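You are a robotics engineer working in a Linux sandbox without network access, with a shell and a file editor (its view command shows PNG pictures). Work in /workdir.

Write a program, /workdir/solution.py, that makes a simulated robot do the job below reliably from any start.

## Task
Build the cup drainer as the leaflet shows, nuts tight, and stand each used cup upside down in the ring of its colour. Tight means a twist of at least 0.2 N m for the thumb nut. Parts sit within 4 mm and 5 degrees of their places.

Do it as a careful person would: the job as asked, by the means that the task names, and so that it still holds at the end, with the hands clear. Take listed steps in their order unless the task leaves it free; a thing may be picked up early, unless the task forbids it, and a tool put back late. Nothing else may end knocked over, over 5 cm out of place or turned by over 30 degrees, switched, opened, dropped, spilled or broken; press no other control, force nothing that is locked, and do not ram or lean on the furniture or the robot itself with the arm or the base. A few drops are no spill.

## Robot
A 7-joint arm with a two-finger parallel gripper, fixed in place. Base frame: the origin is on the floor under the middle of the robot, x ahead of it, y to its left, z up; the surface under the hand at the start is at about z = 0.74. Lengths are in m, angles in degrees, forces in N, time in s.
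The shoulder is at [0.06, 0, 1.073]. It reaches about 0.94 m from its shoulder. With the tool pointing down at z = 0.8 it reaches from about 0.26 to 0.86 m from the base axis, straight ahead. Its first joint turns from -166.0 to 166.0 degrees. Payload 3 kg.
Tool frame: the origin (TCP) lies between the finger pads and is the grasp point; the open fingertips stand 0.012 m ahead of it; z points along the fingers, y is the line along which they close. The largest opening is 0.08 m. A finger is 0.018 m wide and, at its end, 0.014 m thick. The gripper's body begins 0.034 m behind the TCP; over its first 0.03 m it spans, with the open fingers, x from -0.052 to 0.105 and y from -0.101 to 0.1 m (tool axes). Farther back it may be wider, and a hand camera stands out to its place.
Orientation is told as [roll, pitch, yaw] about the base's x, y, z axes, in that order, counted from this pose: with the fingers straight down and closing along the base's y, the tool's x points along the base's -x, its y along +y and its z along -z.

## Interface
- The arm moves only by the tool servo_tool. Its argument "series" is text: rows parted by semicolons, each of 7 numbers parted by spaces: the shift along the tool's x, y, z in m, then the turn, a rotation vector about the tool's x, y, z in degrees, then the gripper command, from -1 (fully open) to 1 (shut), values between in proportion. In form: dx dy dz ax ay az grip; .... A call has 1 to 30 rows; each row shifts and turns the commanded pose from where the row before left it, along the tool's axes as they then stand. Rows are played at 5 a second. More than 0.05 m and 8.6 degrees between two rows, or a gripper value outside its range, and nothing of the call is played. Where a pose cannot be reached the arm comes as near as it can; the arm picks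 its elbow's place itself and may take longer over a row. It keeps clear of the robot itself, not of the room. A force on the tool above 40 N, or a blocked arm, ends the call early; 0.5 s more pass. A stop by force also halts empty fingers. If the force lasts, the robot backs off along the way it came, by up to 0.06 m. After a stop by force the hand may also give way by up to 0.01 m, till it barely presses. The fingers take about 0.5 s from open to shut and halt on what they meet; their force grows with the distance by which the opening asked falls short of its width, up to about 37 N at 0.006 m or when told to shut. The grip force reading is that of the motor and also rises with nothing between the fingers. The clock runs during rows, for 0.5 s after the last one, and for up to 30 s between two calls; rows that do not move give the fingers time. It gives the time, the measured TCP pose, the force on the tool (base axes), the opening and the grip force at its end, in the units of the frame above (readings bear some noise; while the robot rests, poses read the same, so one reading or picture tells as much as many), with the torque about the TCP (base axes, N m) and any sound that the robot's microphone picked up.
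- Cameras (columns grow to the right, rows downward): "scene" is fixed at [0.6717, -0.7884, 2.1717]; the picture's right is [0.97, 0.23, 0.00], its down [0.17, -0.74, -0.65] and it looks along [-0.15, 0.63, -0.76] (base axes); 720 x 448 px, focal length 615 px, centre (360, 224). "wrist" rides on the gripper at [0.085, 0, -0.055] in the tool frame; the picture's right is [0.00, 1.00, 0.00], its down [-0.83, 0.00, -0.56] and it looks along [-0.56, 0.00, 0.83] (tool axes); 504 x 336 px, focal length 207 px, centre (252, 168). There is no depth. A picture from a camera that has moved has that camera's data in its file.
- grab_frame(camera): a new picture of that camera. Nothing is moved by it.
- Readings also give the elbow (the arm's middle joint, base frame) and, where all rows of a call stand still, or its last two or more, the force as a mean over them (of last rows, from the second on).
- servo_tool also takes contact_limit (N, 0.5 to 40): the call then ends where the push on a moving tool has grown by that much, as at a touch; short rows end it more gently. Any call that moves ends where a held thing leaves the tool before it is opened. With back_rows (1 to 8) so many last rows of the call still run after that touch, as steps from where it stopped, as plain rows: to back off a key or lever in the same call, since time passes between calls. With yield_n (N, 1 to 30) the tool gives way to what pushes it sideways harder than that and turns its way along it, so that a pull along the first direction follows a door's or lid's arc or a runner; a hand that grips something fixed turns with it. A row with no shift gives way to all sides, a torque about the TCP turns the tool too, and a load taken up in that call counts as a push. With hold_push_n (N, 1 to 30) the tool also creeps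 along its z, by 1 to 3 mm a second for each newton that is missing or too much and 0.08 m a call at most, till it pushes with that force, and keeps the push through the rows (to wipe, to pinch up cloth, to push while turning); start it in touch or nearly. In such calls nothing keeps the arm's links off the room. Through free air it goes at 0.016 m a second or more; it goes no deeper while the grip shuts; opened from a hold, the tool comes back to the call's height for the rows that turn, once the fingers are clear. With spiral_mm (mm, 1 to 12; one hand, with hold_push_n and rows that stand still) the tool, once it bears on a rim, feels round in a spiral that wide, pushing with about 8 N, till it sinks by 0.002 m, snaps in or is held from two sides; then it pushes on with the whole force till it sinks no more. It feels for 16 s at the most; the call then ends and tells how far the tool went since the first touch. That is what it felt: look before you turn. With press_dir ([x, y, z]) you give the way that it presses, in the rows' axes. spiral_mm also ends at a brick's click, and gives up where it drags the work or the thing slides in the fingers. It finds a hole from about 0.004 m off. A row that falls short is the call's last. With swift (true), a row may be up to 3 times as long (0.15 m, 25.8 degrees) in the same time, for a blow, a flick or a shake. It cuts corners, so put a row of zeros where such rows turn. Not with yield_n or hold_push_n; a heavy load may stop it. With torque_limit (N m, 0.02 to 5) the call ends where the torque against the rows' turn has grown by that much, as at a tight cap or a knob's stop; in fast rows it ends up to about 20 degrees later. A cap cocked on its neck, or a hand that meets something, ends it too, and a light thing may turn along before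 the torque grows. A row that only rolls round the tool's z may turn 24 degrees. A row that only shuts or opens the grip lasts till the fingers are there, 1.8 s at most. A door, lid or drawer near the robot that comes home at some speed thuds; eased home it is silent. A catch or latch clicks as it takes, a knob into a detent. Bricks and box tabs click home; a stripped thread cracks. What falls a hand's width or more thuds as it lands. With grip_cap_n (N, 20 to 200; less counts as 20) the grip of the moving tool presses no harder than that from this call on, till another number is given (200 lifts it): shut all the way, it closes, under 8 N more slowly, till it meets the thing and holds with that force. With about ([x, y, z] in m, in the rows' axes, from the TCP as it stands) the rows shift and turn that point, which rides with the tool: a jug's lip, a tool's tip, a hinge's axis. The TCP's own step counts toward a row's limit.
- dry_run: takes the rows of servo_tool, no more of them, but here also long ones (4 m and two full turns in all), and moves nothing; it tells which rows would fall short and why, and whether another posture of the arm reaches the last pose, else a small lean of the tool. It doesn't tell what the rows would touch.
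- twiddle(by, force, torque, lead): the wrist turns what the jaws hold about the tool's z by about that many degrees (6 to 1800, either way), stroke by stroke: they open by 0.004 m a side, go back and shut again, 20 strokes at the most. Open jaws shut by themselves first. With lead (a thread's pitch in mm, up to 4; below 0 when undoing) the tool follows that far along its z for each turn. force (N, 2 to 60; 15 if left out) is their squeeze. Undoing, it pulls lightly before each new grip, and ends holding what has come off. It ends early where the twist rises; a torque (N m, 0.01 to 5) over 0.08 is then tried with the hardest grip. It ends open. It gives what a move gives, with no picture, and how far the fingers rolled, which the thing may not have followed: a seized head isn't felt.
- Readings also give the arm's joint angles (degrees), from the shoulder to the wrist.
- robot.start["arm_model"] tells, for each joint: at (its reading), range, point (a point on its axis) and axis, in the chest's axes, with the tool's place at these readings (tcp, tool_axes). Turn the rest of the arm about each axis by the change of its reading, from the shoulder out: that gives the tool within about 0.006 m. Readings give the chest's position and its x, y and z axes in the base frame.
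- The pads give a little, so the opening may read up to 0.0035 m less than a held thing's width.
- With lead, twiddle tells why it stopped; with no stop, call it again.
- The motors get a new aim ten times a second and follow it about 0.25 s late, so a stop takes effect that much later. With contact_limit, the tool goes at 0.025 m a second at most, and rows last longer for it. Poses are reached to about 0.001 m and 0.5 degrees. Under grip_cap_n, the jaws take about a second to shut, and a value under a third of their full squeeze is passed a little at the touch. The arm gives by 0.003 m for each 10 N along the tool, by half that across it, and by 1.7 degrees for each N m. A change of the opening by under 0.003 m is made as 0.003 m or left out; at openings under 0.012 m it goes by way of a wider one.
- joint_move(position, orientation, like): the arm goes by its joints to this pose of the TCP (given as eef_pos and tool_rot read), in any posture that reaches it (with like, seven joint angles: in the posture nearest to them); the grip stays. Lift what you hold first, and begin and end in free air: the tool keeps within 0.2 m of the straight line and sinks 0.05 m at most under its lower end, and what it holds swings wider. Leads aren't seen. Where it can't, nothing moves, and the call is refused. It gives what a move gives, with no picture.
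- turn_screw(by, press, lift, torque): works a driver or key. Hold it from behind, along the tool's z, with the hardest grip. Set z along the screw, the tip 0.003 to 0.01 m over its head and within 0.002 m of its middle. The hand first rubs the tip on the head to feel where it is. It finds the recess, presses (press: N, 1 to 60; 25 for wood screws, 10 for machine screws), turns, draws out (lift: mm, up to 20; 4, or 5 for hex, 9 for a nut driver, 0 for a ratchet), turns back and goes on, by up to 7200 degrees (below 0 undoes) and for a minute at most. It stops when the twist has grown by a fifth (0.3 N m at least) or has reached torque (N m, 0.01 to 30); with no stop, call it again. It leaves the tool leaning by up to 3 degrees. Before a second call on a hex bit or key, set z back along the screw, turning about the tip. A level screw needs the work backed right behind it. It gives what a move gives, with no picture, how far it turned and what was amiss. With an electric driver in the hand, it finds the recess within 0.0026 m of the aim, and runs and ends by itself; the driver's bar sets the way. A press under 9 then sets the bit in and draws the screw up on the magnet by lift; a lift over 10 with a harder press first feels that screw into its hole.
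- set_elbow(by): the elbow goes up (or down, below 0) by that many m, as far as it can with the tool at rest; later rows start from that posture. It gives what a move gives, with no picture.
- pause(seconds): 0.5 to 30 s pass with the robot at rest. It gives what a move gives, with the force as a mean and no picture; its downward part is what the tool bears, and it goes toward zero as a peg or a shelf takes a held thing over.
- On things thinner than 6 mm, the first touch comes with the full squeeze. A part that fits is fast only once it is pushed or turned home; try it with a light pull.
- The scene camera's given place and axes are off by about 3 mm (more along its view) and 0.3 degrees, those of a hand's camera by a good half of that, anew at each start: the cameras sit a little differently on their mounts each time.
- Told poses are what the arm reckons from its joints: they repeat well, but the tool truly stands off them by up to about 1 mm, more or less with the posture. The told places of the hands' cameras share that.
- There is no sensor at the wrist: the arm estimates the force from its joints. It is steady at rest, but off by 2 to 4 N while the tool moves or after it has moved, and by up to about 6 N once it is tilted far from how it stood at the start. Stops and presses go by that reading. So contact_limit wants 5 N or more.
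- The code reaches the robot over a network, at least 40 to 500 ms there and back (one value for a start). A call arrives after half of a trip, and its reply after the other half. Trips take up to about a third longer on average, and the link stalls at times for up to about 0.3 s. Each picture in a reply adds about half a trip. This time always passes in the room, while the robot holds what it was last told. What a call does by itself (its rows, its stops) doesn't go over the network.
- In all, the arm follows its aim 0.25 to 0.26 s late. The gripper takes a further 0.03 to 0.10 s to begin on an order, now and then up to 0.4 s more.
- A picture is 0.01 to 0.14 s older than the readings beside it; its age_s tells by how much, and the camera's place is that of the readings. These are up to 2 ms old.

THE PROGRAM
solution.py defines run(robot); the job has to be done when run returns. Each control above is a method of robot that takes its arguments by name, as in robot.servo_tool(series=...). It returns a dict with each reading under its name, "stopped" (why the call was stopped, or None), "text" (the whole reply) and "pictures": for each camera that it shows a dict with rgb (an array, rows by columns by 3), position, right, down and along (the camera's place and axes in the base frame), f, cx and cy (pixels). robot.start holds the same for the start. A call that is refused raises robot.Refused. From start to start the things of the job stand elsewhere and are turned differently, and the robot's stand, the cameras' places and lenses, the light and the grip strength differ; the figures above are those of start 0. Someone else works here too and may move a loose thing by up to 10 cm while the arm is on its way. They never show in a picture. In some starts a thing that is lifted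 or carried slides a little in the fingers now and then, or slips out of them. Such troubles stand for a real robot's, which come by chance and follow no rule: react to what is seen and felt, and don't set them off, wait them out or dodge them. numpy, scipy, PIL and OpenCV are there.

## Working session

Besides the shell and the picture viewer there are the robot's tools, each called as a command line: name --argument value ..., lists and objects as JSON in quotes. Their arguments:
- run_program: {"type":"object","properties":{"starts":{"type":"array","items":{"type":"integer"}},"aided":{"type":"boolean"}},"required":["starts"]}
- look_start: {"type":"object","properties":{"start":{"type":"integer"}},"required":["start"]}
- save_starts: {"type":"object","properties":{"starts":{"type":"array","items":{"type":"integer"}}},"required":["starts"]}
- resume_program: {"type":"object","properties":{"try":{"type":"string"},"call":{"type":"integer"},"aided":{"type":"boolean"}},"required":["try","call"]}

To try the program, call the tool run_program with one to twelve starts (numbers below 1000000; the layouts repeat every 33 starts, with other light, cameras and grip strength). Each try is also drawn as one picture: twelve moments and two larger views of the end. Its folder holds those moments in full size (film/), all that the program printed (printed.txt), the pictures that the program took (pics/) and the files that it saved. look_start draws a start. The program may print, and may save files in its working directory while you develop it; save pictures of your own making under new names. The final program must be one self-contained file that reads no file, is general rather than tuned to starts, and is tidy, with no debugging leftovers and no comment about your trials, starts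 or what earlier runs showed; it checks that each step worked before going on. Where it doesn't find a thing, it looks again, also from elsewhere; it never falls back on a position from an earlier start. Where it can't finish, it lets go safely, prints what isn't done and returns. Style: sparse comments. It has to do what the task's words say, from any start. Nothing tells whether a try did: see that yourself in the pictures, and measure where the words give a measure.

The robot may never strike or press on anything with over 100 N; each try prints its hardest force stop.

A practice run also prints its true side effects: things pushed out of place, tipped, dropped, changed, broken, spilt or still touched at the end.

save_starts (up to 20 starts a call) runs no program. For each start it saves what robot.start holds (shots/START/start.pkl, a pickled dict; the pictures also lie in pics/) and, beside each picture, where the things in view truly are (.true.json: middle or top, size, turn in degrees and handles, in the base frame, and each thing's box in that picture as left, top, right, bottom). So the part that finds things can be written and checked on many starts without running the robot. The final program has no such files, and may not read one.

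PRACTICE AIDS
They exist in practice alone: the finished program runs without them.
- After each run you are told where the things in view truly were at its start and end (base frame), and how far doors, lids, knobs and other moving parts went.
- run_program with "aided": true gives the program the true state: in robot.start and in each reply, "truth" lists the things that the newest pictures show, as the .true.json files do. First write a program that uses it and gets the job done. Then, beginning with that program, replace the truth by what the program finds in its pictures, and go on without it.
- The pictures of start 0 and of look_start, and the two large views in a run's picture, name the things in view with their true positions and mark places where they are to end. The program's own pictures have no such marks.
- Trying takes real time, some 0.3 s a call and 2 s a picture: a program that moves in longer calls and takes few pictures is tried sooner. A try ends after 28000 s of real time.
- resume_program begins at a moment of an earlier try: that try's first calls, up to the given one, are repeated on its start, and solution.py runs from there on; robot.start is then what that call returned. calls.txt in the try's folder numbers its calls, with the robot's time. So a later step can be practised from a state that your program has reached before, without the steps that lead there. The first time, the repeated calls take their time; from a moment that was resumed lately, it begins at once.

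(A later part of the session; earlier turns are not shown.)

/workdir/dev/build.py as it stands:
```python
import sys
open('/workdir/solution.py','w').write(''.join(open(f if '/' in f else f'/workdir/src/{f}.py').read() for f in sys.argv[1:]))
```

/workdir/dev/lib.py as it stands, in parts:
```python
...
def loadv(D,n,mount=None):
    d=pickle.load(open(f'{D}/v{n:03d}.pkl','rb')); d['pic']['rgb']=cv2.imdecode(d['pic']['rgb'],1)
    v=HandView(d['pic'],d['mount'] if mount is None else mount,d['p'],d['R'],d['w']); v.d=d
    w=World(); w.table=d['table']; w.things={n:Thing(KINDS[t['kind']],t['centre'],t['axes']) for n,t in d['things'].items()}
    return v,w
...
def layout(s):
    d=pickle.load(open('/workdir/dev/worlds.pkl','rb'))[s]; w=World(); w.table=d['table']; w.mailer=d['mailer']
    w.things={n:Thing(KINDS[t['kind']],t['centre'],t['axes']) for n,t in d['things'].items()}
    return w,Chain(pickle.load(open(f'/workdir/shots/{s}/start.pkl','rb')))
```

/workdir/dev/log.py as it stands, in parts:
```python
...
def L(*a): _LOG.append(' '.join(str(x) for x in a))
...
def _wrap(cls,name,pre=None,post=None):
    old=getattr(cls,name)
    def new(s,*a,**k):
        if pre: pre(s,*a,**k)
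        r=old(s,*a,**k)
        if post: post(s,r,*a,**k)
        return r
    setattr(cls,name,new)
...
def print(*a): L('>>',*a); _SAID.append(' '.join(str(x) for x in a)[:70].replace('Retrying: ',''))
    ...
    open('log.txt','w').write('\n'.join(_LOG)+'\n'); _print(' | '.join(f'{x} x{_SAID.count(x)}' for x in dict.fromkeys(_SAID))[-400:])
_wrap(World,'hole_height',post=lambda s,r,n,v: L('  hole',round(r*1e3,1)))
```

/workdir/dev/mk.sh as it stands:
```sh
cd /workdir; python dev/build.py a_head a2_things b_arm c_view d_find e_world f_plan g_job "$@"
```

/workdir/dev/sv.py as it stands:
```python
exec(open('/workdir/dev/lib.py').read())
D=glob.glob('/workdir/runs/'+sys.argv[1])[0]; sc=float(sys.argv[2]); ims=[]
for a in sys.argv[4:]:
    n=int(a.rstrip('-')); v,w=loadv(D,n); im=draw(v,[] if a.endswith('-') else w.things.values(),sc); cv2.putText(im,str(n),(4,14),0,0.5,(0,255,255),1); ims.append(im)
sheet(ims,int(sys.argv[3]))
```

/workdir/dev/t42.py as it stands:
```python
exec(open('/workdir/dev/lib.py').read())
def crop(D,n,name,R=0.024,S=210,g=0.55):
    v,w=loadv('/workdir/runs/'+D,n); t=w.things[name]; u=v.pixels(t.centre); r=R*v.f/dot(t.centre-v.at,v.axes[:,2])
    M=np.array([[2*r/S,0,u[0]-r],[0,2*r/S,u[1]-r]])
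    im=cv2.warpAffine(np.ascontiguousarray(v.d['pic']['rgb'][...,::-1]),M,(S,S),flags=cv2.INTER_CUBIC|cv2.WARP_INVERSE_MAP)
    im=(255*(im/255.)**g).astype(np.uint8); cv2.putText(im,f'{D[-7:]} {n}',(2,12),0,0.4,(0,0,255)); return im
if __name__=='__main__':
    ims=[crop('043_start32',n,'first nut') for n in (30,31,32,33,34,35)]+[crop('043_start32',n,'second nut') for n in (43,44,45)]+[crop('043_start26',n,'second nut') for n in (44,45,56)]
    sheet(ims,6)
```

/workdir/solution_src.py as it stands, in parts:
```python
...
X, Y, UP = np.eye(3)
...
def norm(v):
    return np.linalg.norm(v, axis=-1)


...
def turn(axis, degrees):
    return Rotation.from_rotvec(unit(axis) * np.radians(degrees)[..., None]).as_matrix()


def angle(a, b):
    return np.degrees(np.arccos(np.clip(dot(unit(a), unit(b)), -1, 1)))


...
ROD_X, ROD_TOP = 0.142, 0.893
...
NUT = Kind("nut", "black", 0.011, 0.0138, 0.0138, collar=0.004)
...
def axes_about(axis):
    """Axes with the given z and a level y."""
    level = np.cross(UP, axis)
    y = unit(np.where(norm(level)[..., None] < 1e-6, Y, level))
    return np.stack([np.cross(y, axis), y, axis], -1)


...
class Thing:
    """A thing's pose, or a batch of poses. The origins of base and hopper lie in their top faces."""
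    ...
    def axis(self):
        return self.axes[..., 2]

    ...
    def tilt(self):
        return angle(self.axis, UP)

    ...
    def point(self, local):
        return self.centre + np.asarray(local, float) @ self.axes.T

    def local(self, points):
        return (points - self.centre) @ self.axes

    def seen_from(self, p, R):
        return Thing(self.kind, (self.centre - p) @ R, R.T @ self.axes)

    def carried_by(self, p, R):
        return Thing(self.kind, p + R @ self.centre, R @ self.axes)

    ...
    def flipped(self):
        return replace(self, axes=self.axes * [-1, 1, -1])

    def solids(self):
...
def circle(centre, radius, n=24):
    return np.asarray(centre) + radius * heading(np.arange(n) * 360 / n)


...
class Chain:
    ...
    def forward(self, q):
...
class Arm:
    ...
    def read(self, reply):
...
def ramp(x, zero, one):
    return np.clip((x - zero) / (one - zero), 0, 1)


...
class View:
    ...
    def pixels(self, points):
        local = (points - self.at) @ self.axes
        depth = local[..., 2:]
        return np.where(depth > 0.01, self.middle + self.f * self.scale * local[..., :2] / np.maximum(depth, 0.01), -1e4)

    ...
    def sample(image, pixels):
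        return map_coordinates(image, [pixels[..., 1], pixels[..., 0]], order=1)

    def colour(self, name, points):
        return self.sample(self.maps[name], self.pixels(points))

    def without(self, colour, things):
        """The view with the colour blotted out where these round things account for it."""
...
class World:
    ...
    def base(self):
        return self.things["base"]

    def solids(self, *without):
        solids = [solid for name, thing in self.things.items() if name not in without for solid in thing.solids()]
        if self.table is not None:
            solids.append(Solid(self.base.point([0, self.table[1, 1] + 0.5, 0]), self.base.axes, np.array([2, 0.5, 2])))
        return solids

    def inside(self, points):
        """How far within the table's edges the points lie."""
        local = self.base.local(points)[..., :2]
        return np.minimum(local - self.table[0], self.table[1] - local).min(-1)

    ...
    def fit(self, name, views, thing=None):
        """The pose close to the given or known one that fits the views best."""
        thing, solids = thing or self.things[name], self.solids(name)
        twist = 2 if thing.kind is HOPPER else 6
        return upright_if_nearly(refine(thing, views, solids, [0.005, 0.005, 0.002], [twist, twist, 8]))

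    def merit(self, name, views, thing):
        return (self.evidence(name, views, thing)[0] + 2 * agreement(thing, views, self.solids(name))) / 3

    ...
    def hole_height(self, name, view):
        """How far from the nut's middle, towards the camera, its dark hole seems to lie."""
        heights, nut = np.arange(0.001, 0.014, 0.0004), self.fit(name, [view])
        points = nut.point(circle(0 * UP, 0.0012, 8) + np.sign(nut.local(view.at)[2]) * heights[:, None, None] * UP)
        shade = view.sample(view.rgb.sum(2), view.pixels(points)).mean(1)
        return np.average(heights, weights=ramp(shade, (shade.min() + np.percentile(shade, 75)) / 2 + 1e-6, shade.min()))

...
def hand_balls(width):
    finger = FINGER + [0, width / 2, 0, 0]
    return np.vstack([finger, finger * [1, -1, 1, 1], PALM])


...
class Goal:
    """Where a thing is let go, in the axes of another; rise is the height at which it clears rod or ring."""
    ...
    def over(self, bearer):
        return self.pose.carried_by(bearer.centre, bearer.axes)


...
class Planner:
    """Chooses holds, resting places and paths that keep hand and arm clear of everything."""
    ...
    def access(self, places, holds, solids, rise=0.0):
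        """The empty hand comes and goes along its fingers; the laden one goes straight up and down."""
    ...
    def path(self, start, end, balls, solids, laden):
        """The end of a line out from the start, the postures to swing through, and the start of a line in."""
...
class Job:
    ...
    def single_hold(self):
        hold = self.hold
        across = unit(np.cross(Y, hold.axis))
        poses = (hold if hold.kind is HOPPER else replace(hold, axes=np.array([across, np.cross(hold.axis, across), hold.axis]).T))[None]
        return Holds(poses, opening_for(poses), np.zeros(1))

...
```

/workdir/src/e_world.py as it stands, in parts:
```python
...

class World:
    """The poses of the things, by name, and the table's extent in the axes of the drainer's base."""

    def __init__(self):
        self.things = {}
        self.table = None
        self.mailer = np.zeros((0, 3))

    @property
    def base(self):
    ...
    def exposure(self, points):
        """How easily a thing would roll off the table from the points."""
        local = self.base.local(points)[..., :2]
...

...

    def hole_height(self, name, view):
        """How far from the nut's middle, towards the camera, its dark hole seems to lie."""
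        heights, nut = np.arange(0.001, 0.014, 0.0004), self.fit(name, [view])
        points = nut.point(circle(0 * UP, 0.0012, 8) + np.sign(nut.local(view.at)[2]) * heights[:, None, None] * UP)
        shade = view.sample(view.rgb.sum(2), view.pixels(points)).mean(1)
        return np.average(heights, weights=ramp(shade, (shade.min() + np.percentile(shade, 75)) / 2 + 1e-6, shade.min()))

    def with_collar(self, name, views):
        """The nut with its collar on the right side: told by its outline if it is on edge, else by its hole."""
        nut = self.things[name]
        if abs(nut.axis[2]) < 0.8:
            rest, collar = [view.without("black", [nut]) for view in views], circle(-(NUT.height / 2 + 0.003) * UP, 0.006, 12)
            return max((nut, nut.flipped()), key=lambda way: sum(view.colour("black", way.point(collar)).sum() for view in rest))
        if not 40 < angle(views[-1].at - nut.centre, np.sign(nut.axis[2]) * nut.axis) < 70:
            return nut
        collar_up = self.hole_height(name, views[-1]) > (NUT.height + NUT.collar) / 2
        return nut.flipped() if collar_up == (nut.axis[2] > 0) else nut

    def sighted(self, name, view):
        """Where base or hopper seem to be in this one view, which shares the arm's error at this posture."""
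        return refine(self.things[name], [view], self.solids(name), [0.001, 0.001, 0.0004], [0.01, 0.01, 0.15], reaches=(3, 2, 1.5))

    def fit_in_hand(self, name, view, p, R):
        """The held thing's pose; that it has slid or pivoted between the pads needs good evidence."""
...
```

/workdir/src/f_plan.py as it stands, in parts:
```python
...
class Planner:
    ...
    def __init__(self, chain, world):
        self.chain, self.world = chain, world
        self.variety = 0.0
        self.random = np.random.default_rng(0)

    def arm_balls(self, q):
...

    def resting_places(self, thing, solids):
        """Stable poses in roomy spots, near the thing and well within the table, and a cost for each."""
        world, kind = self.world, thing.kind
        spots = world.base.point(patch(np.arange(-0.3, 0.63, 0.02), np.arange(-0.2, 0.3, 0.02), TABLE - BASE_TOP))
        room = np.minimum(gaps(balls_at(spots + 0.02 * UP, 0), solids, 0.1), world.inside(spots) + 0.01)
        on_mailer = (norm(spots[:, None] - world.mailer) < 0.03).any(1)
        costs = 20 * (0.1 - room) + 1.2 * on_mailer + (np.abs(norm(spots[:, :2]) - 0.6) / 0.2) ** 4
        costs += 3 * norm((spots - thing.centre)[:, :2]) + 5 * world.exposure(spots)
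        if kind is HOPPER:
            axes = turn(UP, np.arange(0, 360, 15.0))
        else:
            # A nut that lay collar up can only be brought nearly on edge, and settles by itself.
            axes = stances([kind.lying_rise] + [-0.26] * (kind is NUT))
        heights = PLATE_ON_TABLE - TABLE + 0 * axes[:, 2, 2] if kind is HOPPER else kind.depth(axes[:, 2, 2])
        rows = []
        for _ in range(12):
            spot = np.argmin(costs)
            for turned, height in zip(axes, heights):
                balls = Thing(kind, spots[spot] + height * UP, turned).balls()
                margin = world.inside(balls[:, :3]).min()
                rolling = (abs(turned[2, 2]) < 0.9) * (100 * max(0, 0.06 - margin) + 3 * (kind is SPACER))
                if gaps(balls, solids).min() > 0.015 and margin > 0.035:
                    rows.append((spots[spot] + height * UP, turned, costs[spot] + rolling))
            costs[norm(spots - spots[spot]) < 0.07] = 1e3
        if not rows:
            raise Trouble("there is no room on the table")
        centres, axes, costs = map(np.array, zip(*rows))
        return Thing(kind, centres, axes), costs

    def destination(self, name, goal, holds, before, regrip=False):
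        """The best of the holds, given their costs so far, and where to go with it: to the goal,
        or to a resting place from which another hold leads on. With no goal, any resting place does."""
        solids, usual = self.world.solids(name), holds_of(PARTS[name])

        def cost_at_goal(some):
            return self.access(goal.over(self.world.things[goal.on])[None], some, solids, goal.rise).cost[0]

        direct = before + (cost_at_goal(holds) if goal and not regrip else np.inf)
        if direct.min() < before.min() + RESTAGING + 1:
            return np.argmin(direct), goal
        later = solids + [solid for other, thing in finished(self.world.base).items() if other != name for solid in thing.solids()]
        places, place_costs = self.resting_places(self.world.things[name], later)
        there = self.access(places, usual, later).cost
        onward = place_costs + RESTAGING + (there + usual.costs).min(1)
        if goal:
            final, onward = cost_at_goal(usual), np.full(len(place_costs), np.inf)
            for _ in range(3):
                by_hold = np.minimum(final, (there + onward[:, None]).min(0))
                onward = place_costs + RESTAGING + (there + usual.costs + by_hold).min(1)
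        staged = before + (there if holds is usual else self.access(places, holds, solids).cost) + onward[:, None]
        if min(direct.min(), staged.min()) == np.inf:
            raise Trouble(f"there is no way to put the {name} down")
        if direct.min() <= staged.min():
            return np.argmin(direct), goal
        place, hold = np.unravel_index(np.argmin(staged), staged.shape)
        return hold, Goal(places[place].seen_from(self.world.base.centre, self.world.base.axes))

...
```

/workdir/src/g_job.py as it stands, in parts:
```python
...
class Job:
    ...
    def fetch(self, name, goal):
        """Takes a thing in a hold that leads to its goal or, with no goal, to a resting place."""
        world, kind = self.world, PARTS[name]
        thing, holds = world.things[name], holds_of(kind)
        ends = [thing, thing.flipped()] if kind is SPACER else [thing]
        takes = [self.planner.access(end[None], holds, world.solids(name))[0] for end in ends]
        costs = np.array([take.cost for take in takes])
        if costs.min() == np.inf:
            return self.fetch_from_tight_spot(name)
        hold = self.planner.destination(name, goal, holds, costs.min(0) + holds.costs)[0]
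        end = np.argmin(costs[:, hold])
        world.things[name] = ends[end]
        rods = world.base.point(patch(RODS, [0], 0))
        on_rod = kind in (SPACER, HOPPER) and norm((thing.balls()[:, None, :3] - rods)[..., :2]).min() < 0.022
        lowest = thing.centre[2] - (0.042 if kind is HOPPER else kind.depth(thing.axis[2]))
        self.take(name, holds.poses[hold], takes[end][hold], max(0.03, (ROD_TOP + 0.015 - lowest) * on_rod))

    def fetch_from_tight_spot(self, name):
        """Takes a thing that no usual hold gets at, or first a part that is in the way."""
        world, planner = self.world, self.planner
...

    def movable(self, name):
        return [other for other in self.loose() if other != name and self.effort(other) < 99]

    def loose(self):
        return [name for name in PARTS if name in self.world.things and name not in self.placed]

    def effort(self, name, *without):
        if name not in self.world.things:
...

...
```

View /workdir/view/a.png

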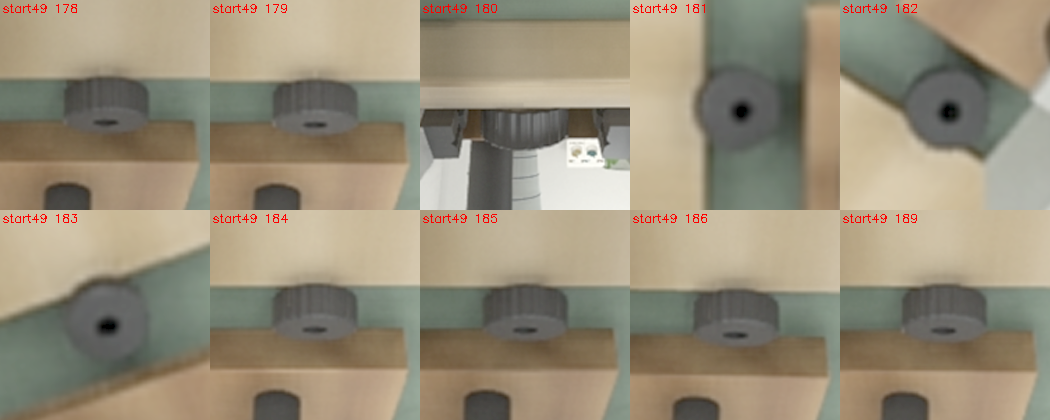

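```bash
cd /workdir; grep -H "hole" runs/04[4-9]*/log.txt | head -30; grep -n -A1 "hole [89]" runs/04[4-9]*/log.txt | cut -c1-150 | head -20; cat dev/x20.py; cat dev/t45.py | head -20;  cat dev/t46.py | head -20
```

```text
runs/044_start32/log.txt:  hole 5.4
runs/047_start0/log.txt:  hole 5.4
runs/047_start0/log.txt:  hole 5.1
runs/047_start0/log.txt:  hole 3.5
runs/047_start0/log.txt:  hole 5.5
runs/048_start0/log.txt:  hole 5.4
runs/048_start0/log.txt:  hole 5.0
runs/048_start15/log.txt:  hole 5.2
runs/049_start0/log.txt:  hole 5.5
runs/049_start0/log.txt:  hole 5.3
runs/049_start0/log.txt:  hole 8.5
runs/049_start0/log.txt:  hole 9.2
runs/049_start0/log.txt:  hole 5.1
runs/049_start0/log.txt:104:  hole 8.5
runs/049_start0/log.txt-105-  watch v56 0.46/1.0 a0.74 (0.3 0.2 0.9) 180/180 
--
runs/049_start0/log.txt:109:  hole 9.2
runs/049_start0/log.txt-110-  watch v57 0.42/1.0 a0.76 (0.1 0.1 -0.3) 180/180 


_build=Job.build
def _flip_test(job):
    job.clear_mast(); job.survey(); w=job.world; name='first nut'
    for tilt in (75.,160.):
        axes=np.array([axes_about(turn(heading(a),tilt)@UP) for a in np.arange(0,360,30.)])
        sp=np.unique(job.planner.resting_places(w.things[name],w.solids(name))[0].centre[:,:2].round(3),axis=0)
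        a,b=grid(range(len(sp)),range(12)); H=holds_of(NUT)
        P=Thing(NUT,np.c_[sp[a],0*a+TABLE+NUT.depth(np.cos(np.radians(tilt)))],axes[b])
        C=job.planner.access(P,H,w.solids(name)).cost+H.costs
        lean=np.degrees(np.arctan2(-H.poses.axis[:,0],-H.poses.axis[:,2])).round()
        i=np.argmin(C[:,lean==(30 if tilt<90 else -140)].min(1)); L('cost',C[i,lean==(30 if tilt<90 else -140)]); goal=Goal(P[i].seen_from(w.base.centre,w.base.axes))
        for k in range(12):
            t=w.things.get(name)
            if t is not None and not job.held and t.tilt>tilt-10: break
            try:
                if job.held: job.deliver(goal)
                elif t is None: job.search(name)
                else: job.fetch(name,goal)
            except Trouble as e: print('Retrying:',e)
            if tilt>90 and not job.held and w.things[name].tilt<20: break
        print(name,'tilt',w.things[name].tilt.round(),k)
    if w.things[name].tilt>150: w.things[name]=w.things[name].flipped()
    job.survey=job.clear_mast=lambda:None
    job.tighten=lambda n,g: None
    do=job.do_step
    def step(s):
        if s is STEPS[4]: raise Trouble('enough')
        return do(s)
    job.do_step=step
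    _build(job)
Job.build=_flip_test
exec(open('/workdir/dev/lib.py').read())
exec(open('/workdir/dev/t42.py').read().split("if __name__")[0].split('\n',1)[1])
sheet([crop('035_start8',30,'first nut'),crop('035_start8',30,'second nut'),crop('041_start18',33,'first nut'),crop('041_start18',33,'second nut')],4)
for s in (0,9,26):
    w,ch=layout(s); pl=Planner(ch,w); H=holds_of(NUT); F=finished(w.base)
    for n in PARTS:
        if n in ('hopper','beaker') or 'spacer' in n: w.things[n]=F[n]
    lean=np.degrees(np.arctan2(-H.poses.axis[:,0],-H.poses.axis[:,2])).round(); short=(H.poses.centre[:,2]*1e3).round()
    t=w.things['first nut']=Thing(NUT,w.base.point([0.15,-0.12,-0.02+0.0055]),axes_about(-UP))
    a=pl.access(t[None],H,w.solids('first nut'))[0]; t0=time.time()
    try:
        h,g=pl.destination('first nut',STEPS[3]['first nut'],H,a.cost+H.costs); print(s,lean[h],short[h],g.pose.centre,g.pose.tilt,time.time()-t0)
    except Trouble as e: print(s,e,lean[a.cost<99])
exec(open('/workdir/dev/lib.py').read())
def go(D,pairs,name='first nut'):
  for n,m in pairs:
    v,w=loadv('/workdir/runs/'+D,n); nut=w.things[name]=loadv('/workdir/runs/'+D,m)[1].things[name]
    r=v.without('black',[nut]); c=circle(-(NUT.height / 2 + 0.003) * UP, 0.006, 12)
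    print(n,np.round([r.colour('black',way.point(c)).sum() for way in (nut,nut.flipped())],1),round(float(angle(v.at-nut.centre,nut.axis))),f'h{w.hole_height(name,v)*1e3:.1f}',end='; ')
  print()
go('047_start0',((10,13),(11,13),(12,13),(39,40),(40,40),(41,41),(44,47),(45,47),(46,47),(47,48),(48,48)))
```

```bash
cd /workdir; cat > dev/t49.py <<'E'
exec(open('/workdir/dev/lib.py').read())
for D,ns,name in (('050_start49',(178,179,184,185),'second nut'),('049_start0',(56,57),'first nut'),('047_start0',(44,45,46,47,48),'first nut'),('043_start28',(32,),'first nut')):
  for n in ns:
    v,w=loadv('/workdir/runs/'+D,n); t=w.things[name]
    if t.axis[2]<0: t=t.flipped()
    w.things[name]=t; f0=w.fit(name,[v]); h0=w.hole_height(name,v)
    s=replace(t,axes=turn(np.cross(v.at-t.centre,UP),20)@t.axes); f1=w.fit(name,[v],s); w.things[name]=f1
    tr=[x for x in v.d['truth'] if 'nut' in x['name']]; tr=min(tr,key=lambda x:norm(t.centre-x['centre']))['tilt'] if tr else -1
    print(D,n,tr,f'view {angle(v.at-t.centre,UP):.0f} flat {f0.tilt:.0f} {w.merit(name,[v],f0):.2f} h{h0*1e3:.1f}  away {f1.tilt:.0f} view {angle(v.at-t.centre,f1.axis):.0f} {w.merit(name,[v],f1):.2f} h{w.hole_height(name,v)*1e3:.1f}')
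E
python dev/t49.py
```

```text
050_start49 178 19 view 53 flat 0 0.75 h9.8  away 22 view 75 0.77 h5.5
050_start49 179 19 view 53 flat 0 0.77 h10.1  away 22 view 75 0.80 h5.5
050_start49 184 19 view 53 flat 0 0.76 h9.8  away 22 view 75 0.81 h5.5
050_start49 185 19 view 53 flat 0 0.77 h9.9  away 22 view 75 0.81 h5.4
049_start0 56 180 view 54 flat 0 0.66 h8.6  away 11 view 66 0.62 h9.2
049_start0 57 180 view 49 flat 0 0.66 h9.1  away 13 view 62 0.64 h9.2
047_start0 44 90 view 13 flat 83 0.82 h4.6  away 82 view 78 0.82 h4.7
047_start0 45 90 view 13 flat 94 0.87 h6.0  away 97 view 108 0.86 h6.1
047_start0 46 90 view 13 flat 85 0.87 h8.2  away 81 view 68 0.85 h8.3
047_start0 47 90 view 11 flat 87 0.78 h9.5  away 97 view 108 0.80 h7.1
047_start0 48 90 view 4 flat 88 0.56 h2.9  away 73 view 69 0.50 h4.0
043_start28 32 0 view 36 flat 0 0.00 h7.4  away 20 view 56 0.00 h7.4
```

```bash
cd /workdir; grep -n "green cup" runs/050_start59/log.txt | head -12 | cut -c1-150; awk '/FETCH green cup/{f=1} f' runs/050_start59/log.txt | cut -c1-170 | head -28; grep -c "left the tool\|not in the fingers" runs/0[345]*/log.txt | grep -v ":0" | wc -l; ls -d runs/0[345]* | wc -l; grep -h "not in the fingers" runs/0[345]*/log.txt | sort | uniq -c
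```

```text
4: find green cup True 0.86/3.0 a0.67 (0.0 0.3 -0.4)
174:[c494 v90 t1138 cpu158] FETCH green cup 
183:[c526 v95 t1193 cpu163] SEARCH green cup
184: find green cup True 0.78/3.0 a0.84 (0.8 0.2 0.4) 82/81
186:[c538 v98 t1212 cpu166] FETCH green cup 
196:[c565 v103 t1257 cpu171] FETCH green cup 
206:[c586 v107 t1295 cpu177] SEARCH green cup
207: find green cup False  
208: find green cup False  
209: find green cup False  
210:>> Retrying: the green cup was not found
211:[c628 v118 t1361 cpu190] SEARCH green cup
[c494 v90 t1138 cpu158] FETCH green cup 
[c494 v90 t1138 cpu160] take [12.5  0.  21.7] lean30.0 side0.0 yaw-150 tilt30 roll0 cost0.8 q [  51   30    2  117   12   61 -166]
  watch v91 0.86/1.0 a0.78 (1.0 -0.7 0.9) 
  watch v92 0.89/1.0 a0.62 (1.2 -0.5 0.8) 
  jaws 57.5 0.0601 13.3
  hold v93 0.76/0.7 a0.77 [13.2  1.  21.8] lean29.3 side-0.3 w 0.0601 12.5 (0.8 0.4 -0.0)
[c511 v93 t1167 cpu162] put base [ 0.02  -0.14   0.008] tilt80
  hold v94 0.79/0.7 a0.86 [13.2  1.  21.8] lean29.3 side-0.3 w 0.0601 13.1 (1.2 -0.8 1.0) 80/81
  lower True [-0.  -0.3  1.7] yaw-120 tilt-51 roll0
[c526 v95 t1193 cpu163] SEARCH green cup
 find green cup True 0.78/3.0 a0.84 (0.8 0.2 0.4) 82/81
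  left v98 0.78/1.0 a0.82 off [ 2.2 -1.3  0. ] (0.8 0.2 0.4) 82/81
[c538 v98 t1212 cpu166] FETCH green cup 
[c538 v98 t1212 cpu168] take [0. 0. 0.] lean-90.0 side0.0 yaw61 tilt-8 roll-0 cost0.2 q [ 26  30  -2 126  -7  30 -30]
  watch v99 0.72/1.0 a0.73 (0.8 0.3 0.6) 82/81 
  watch v100 0.33/0.6 a0.38 (0.7 0.4 0.6) 82/81 
  jaws 51.9 0.0538 14.0
  hold v101 0.21/0.8 a0.30 [-0.2 -0.   0.3] lean-89.9 side0.0 w 0.0538 13.2 (-0.2 0.1 -0.3) 82/81
[c552 v101 t1236 cpu170] put base [ 0.24  -0.14   0.008] tilt80
  hold v102 0.35/0.8 a0.31 [-0.2 -0.   0.3] lean-89.9 side0.0 w 0.0538 13.7 (0.7 0.1 -0.5) 80/79
  lower True [-0.2  0.  -0.8] yaw-60 tilt-10 roll0
  left v103 0.82/1.0 a0.79 off [1. 0. 0.] (1.0 -0.2 0.4) 80/81
[c565 v103 t1257 cpu171] FETCH green cup 
[c565 v103 t1257 cpu174] take [19.2  0.  16.1] lean-130.0 side0.0 yaw-61 tilt-50 roll0 cost2.5 q [-12  63   6  70  33  83  39]
  watch v104 0.83/1.0 a0.74 (0.7 0.4 0.4) 82/81 
  watch v105 0.82/1.0 a0.69 (0.9 -0.0 0.6) 82/81 
  jaws 45.0 0.0484 15.7
  hold v106 0.87/0.8 a0.48 [18.8  0.  15.5] lean-129.5 side0.0 w 0.048 14.6 (0.3 -0.2 0.5) 82/81
16
56
      1 >> Retrying: the beaker is not in the fingers
      2 >> Retrying: the first nut is not in the fingers
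      5 >> Retrying: the first spacer is not in the fingers
      6 >> Retrying: the orange cup is not in the fingers
      1 >> Retrying: the second nut is not in the fingers
      6 >> Retrying: the second spacer is not in the fingers
      2 >> Retrying: the teal cup is not in the fingers
```

```bash
cd /workdir; sed -n 196,208p runs/050_start59/log.txt | cut -c1-200; grep -c "take \[" runs/050_start59/log.txt; echo; grep -n "SEARCH" runs/042_start26/log.txt | head -4; grep -n -B14 -m1 "cup False" runs/042_start26/log.txt | cut -c1-200;  grep -c "take \[" runs/042_start26/log.txt; for d in runs/0[345]*; do n=$(grep -c "STOP.*\(left\|leav\|slip\)" $d/log.txt); [ $n -gt 0 ] && echo $d $(awk '/take \[/{k++; h=$0} /FETCH/{f=$6" "$7} /STOP.*(left|leav|slip)/{print k":"f":"$2}' $d/log.txt); done
```

```text
[c565 v103 t1257 cpu171] FETCH green cup 
[c565 v103 t1257 cpu174] take [19.2  0.  16.1] lean-130.0 side0.0 yaw-61 tilt-50 roll0 cost2.5 q [-12  63   6  70  33  83  39]
  watch v104 0.83/1.0 a0.74 (0.7 0.4 0.4) 82/81 
  watch v105 0.82/1.0 a0.69 (0.9 -0.0 0.6) 82/81 
  jaws 45.0 0.0484 15.7
  hold v106 0.87/0.8 a0.48 [18.8  0.  15.5] lean-129.5 side0.0 w 0.048 14.6 (0.3 -0.2 0.5) 82/81
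[c579 v106 t1280 cpu177] put base [ 0.24 -0.14  0.02] tilt180
  STOP joint_move the held thing left the tool; the commanded pose is now the measured one
>> Retrying: the held thing left the tool; the commanded pose is now the measured one
  TEXT servo_tool heard: thud, thud, thud
[c586 v107 t1295 cpu177] SEARCH green cup
 find green cup False  
 find green cup False  
19

56:[c149 v30 t233 cpu66] SEARCH second spacer
67:[c178 v37 t270 cpu73] SEARCH second spacer
78:[c217 v45 t326 cpu87] SEARCH second spacer
176:[c510 v91 t1001 cpu140] SEARCH orange cup
225-  hold v120 0.83/0.7 a0.81 [13.   0.  22.4] lean30.0 side-0.0 w 0.0599 14.9 (-1.2 -0.8 0.4) 80/80
226-  lower True [-0.5  0.8  0.1] yaw120 tilt-50 roll-0
227-  left v121 0.66/1.0 a0.81 off [ 0.6  0.8 -0. ] (-0.5 -0.4 0.2) 80/81
228-[c670 v121 t1216 cpu165] FETCH green cup 
229-[c670 v121 t1216 cpu167] take [19.2  0.  16.1] lean-130.0 side0.0 yaw-60 tilt-50 roll-0 cost2.7 q [ 18  33  10 130  69  48  25]
230-  watch v122 0.84/1.0 a0.76 (-0.5 0.1 -0.3) 82/81 
231-  watch v123 0.86/1.0 a0.77 (-0.4 -0.2 0.7) 81/81 
232-  jaws 44.8 0.0481 16.8
233-  hold v124 0.83/0.8 a0.47 [20.  -0.1 15.4] lean-129.6 side-0.0 w 0.0472 15.7 (-0.8 -1.0 0.1) 81/81
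234-[c686 v124 t1236 cpu169] put base [ 0.16 -0.14  0.02] tilt180
235-  STOP joint_move the held thing left the tool; the commanded pose is now the measured one
236-  TEXT joint_move heard: thud
237->> Retrying: the held thing left the tool; the commanded pose is now the measured one
238-[c694 v125 t1250 cpu169] SEARCH green cup
239: find green cup False  
23
runs/035_start3 14:orange cup:joint_move
runs/035_start5 3:first spacer:servo_tool 4:first spacer:servo_tool
runs/035_start8 7:first nut:joint_move
runs/041_start1 2:first spacer:servo_tool
runs/041_start19 3:first spacer:servo_tool 5:second spacer:joint_move
runs/042_start21 4:second nut:joint_move
runs/042_start26 5:second spacer:servo_tool 6:second spacer:joint_move 16:orange cup:joint_move 20:green cup:joint_move 22:teal cup:servo_tool
runs/043_start25 11:orange cup:joint_move
runs/043_start29 10:green cup:joint_move
runs/050_start37 3:second spacer:joint_move 5:second spacer:joint_move
runs/050_start48 1:beaker :servo_tool 7:first nut:joint_move
runs/050_start49 19:orange cup:servo_tool 22:orange cup:servo_tool 25:orange cup:servo_tool 25:orange cup:servo_tool 27:orange cup:servo_tool
runs/050_start55 2:first spacer:joint_move
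runs/050_start59 16:green cup:joint_move
runs/050_start65 2:second spacer:joint_movegrep: runs/030_start2/log.txt: No such file or directory
bash: [: -gt: unary operator expected
grep: runs/031_start1/log.txt: No such file or directory
bash: [: -gt: unary operator expected
grep: runs/032_start2/log.txt: No such file or directory
bash: [: -gt: unary operator expected
grep: runs/033_start1/log.txt: No such file or directory
bash: [: -gt: unary operator expected
grep: runs/036_start1/log.txt: No such file or directory
bash: [: -gt: unary operator expected
grep: runs/037_start1/log.txt: No such file or directory
bash: [: -gt: unary operator expected
grep: runs/038_start1/log.txt: No such file or directory
bash: [: -gt: unary operator expected
grep: runs/039_start1/log.txt: No such file or directory
bash: [: -gt: unary operator expected
grep: runs/040_start1/log.txt: No such file or directory
bash: [: -gt: unary operator expected
```

```bash
cd /workdir; sed -n 576,586p runs/050_start59/calls.txt | cut -c1-330; echo; sed -n 683,692p runs/042_start26/calls.txt | cut -c1-330; python dev/sv.py 050_start59 0.8 3 106 107- 108-
```

```text
576 1277.0 s servo_tool
577 1278.5 s servo_tool
578 1279.6 s servo_tool
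579 1280.0 s grab_frame
580 1285.4 s joint_move
581 1287.9 s joint_move
582 1290.4 s joint_move
583 1291.5 s servo_tool
584 1291.9 s grab_frame
585 1293.5 s servo_tool
586 1295.0 s servo_tool

683 1234.2 s servo_tool
684 1235.2 s servo_tool
685 1236.1 s servo_tool
686 1236.2 s grab_frame
687 1239.6 s servo_tool
688 1241.9 s joint_move
689 1244.2 s joint_move
690 1246.3 s joint_move
691 1247.1 s servo_tool
692 1247.3 s grab_frame
```

View /workdir/view/a.png

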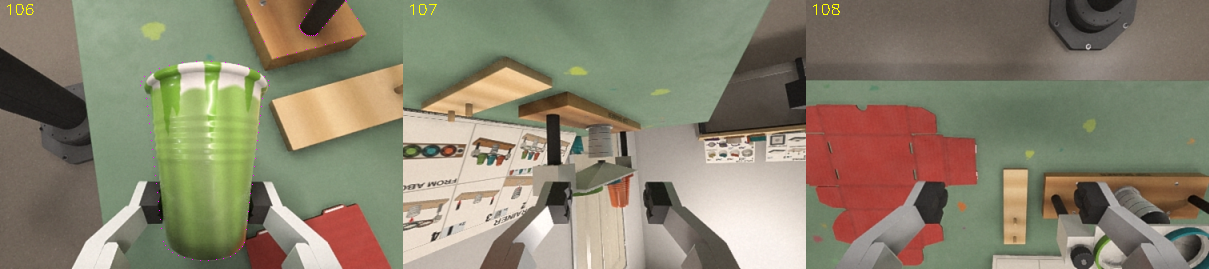

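```bash
cd /workdir; cat > dev/t50.py <<'E'
exec(open('/workdir/dev/lib.py').read())
for D,n,xy in (('050_start59',106,(0.24,-0.14)),('042_start26',124,(0.16,-0.14))):
    v,w=loadv('/workdir/runs/'+D,n); ch=layout(26)[1]; pl=Planner(ch,w); name='green cup'; d=v.d
    hold=w.things[name].seen_from(d['p'],d['R'])
    job=Job.__new__(Job); job.hold=hold; H=job.single_hold()
    goal=Goal(Thing(hold.kind,np.array([*xy,0.02]),axes_about(-UP)))
    a=pl.access(goal.over(w.base)[None],H,w.solids(name))[0,0]
    balls=np.vstack([hand_balls(d['w']),hold.balls()])
    out,post,into,bend=pl.path((d['p'],d['R'],d['q']),(a.p+0.02*UP,a.R,a.q),balls,w.solids(name),True)
    ps,Rs=ch.forward(post)[:2]; print(D,'table',w.table.ravel(),'bend',bend,post[0].round(),post[-1].round(), 'base',w.base.centre)
    for p,R in list(zip(ps,Rs))[::max(1,len(ps)//12)]:
        c=hold.carried_by(p,R); print('  ',w.base.local(c.centre).round(3),round(float(c.tilt)),round(float(w.inside(c.centre)),3))
    print(w.base.local(loadv('/workdir/runs/'+D,n+1)[0].d['p']))
E
python dev/t50.py
```

```text
050_start59 table [-0.3    -0.22    0.89    0.5753] bend 0 [-12.  58.   7.  74.  32.  82.  40.] [ -12.   48.    7.   83.   37.   82. -137.] base [0.6226 0.3256 0.76  ]
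   [ 0.241 -0.139  0.038] 82 0.081
   [ 0.239 -0.142  0.042] 82 0.078
   [ 0.237 -0.145  0.045] 84 0.075
   [ 0.236 -0.148  0.048] 87 0.072
   [ 0.235 -0.15   0.05 ] 91 0.07
   [ 0.235 -0.153  0.051] 96 0.067
   [ 0.235 -0.154  0.053] 101 0.066
   [ 0.235 -0.156  0.054] 108 0.064
   [ 0.236 -0.156  0.055] 115 0.064
   [ 0.236 -0.156  0.056] 122 0.064
   [ 0.237 -0.156  0.057] 130 0.064
   [ 0.238 -0.154  0.058] 138 0.066
   [ 0.239 -0.152  0.06 ] 146 0.068
   [ 0.24  -0.15   0.062] 154 0.07
   [ 0.24  -0.147  0.064] 163 0.073
   [ 0.24  -0.144  0.067] 171 0.076
   [ 0.24 -0.14  0.07] 180 0.08
[ 0.24   -0.1394  0.0921]
042_start26 table [-0.3   -0.22   0.89   0.575] bend 0 [ 18.  14.  10. 141.  66.  52.  32.] [  -6.   39.    6.   99.   36.   79. -144.] base [0.6221 0.3257 0.7599]
   [-0.166 -0.175  0.099] 81 0.045
   [-0.148 -0.166  0.102] 82 0.054
   [-0.129 -0.159  0.103] 84 0.061
   [-0.107 -0.154  0.103] 90 0.066
   [-0.082 -0.149  0.101] 96 0.071
   [-0.056 -0.146  0.098] 105 0.074
   [-0.029 -0.144  0.094] 114 0.076
   [-0.    -0.143  0.09 ] 124 0.077
   [ 0.029 -0.142  0.086] 135 0.078
   [ 0.059 -0.143  0.081] 146 0.077
   [ 0.088 -0.145  0.077] 157 0.075
   [ 0.117 -0.148  0.074] 167 0.072
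   [ 0.145 -0.154  0.07 ] 178 0.066
[ 0.1342 -0.1487  0.0967]
```

```bash
cd /workdir; cp -r src /tmp/src_ctx9; python - <<'E'
import re
def sub(f,a,b):
    s=open(f).read(); assert s.count(a)==1,(f,a,s.count(a)); open(f,'w').write(s.replace(a,b))
f='src/e_world.py'
s=open(f).read()
i=s.index('    def hole_height(self'); j=s.index('    def sighted(self')
s=s[:i]+'''    def with_collar(self, name, views):
        """The nut with its collar on the right side: told by its outline if it is on edge, else by its hole,
        which seems raised if the collar is up or the nut leans away from the camera."""
        nut, view = self.things[name], views[-1]
        if abs(nut.axis[2]) < 0.8:
            rest, collar = [view.without("black", [nut]) for view in views], circle(-(NUT.height / 2 + 0.003) * UP, 0.006, 12)
            return max((nut, nut.flipped()), key=lambda way: sum(view.colour("black", way.point(collar)).sum() for view in rest))
        upright = nut if nut.axis[2] > 0 else nut.flipped()
        if not 40 < angle(view.at - nut.centre, upright.axis) < 70:
            return nut
        if not hole_raised(self.fit(name, [view], upright), view):
            return upright
        leaning = self.fit(name, [view], replace(upright, axes=turn(np.cross(view.at - nut.centre, UP), 20) @ upright.axes))
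        return upright.flipped() if hole_raised(leaning, view) else leaning

'''+s[j:]
s=s.replace('''class World:
''','''def hole_raised(nut, view):
    """Whether the nut's dark hole seems to lie a collar's height above its top."""
    heights = np.arange(0.001, 0.014, 0.0004)
    shade = view.sample(view.rgb.sum(2), view.pixels(nut.point(circle(0 * UP, 0.0012, 8) + heights[:, None, None] * UP))).mean(1)
    dark = ramp(shade, (shade.min() + np.percentile(shade, 75)) / 2 + 1e-6, shade.min())
    return np.average(heights, weights=dark) > (NUT.height + NUT.collar) / 2


class World:
''')
open(f,'w').write(s)
f='src/f_plan.py'
sub(f,'''        self.variety = 0.0
''','''        self.variety = 0.0
        self.vacated = []
''')
sub(f,'''    def resting_places(self, thing, solids):
        """Stable poses in roomy spots, near the thing and well within the table, and a cost for each."""''','''    def resting_places(self, thing, solids, shunned):
        """Stable poses in roomy spots, near the thing, well within the table and away from the shunned points, and their costs."""''')
sub(f,'''        costs += 3 * norm((spots - thing.centre)[:, :2]) + 5 * world.exposure(spots)
''','''        costs += 3 * norm((spots - thing.centre)[:, :2]) + 9 * world.exposure(spots)
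        costs += sum(8 * (norm((spots - point)[:, :2]) < 0.13) for point in shunned)
''')
sub(f,'''        places, place_costs = self.resting_places(self.world.things[name], later)
''','''        thing = self.world.things[name]
        shunned = [] if goal else [thing.centre] + [point for other, point in self.vacated if other == name]
        places, place_costs = self.resting_places(thing, later, shunned)
''')
sub(f,"With no goal, any resting place does.","With no goal, any new resting place does.")
f='src/g_job.py'
sub(f,'''    def movable(self, name):
        return [other for other in self.loose() if other != name and self.effort(other) < 99]
''','''    def movable(self, name):
        cleared = [other for other, _ in self.planner.vacated]
        return [other for other in self.loose() if other != name and cleared.count(other) < 3 and self.effort(other) < 99]
''')
sub(f,'''max(0.03, (ROD_TOP + 0.015 - lowest) * on_rod))
''','''max(0.03, (ROD_TOP + 0.015 - lowest) * on_rod))
        if goal is None:
            self.planner.vacated.append((name, thing.centre))
''')
f='dev/log.py'
sub(f,"_wrap(World,'hole_height',post=lambda s,r,n,v: L('  hole',round(r*1e3,1)))","_hr=hole_raised\ndef hole_raised(n,v):\n    r=_hr(n,v)\n    if r: L('  hole raised',round(float(n.tilt)))\n    return r")
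E
cat > dev/t49.py <<'E'
exec(open('/workdir/dev/lib.py').read())
for D,ns,name in (('050_start49',(178,179,184,185),'second nut'),('049_start0',(56,57),'first nut'),('050_start37',(81,89),'first nut')):
  for n in ns:
    v,w=loadv('/workdir/runs/'+D,n); print(D,n,w.with_collar(name,[v]).tilt.round())
E
python dev/t49.py; (python dev/mock.py 16 26 0 2 > /tmp/m1.txt 2>&1 &) ; python dev/mock.py 5 19 22 31 > /tmp/m2.txt 2>&1; sleep 20; cat /tmp/m1.txt /tmp/m2.txt
```

```text
050_start49 178 22.0
050_start49 179 22.0
050_start49 184 22.0
050_start49 185 22.0
049_start0 56 180.0
049_start0 57 180.0
050_start37 81 0.0
050_start37 89 0.0
16 no beaker search search search search search search search search search search search search search search search search search search search search search search search search search search search search search search search search search search search search search search search search search search search search search search search search search search search search search search search search search search search search search search search search search search search search search search search search search 42
5 |be30 30|sp0 0|sp10 10|ho0 0|nu0 0|nu0 0|G40 40@0.42,-0.06|G50 50@0.34,0.02|G0 0|O40 40@0.42,-0.06|O50 50@0.34,0.02|O0 0|T40 40@0.42,-0.06|T50 50@0.34,0.02|T0 0 102
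19 |be30 30|sp0 0|sp0 0|nu0 0@0.34,0.02|ho0 0|nu0 0|nu0 0|G60c5 20@0.34,0.02|G50 50@0.34,0.02|G0 0|O60c5 20@0.34,0.02|O51 50@0.34,0.02|O0 0|T13 12@0.34,0.02|T40 40@0.38,-0.04|T50 50@0.36,0.02|T0 0 129
22 no second spacer|be0 0|sp10 10 search search search search search search search search search search search search search search search search search search search search search search search search search search search search search search search search search search search search search search search search search search search search search search search search search search search search search search search search search search search search search search search search search search search search search search 63
31 no second nut|be30 30|sp0 0|sp0 0|nu0 0@0.34,0.02|ho0 0|nu0 0 search search search search search search search search search search search search search search search search search search search search search search search search search search search search search search search search search search search search search search search search search search search search search search search search search search search search search search search search search search search search search search search search search sea 90
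```

```bash
cd /workdir; cat /tmp/m1.txt | cut -c1-250 | tail -3; pkill -f mock.py; sh dev/mk.sh dev/log.py; python -c "import ast;ast.parse(open('solution.py').read())"
```

```text
16 no beaker search search search search search search search search search search search search search search search search search search search search search search search search search search search search search search search search search search
```

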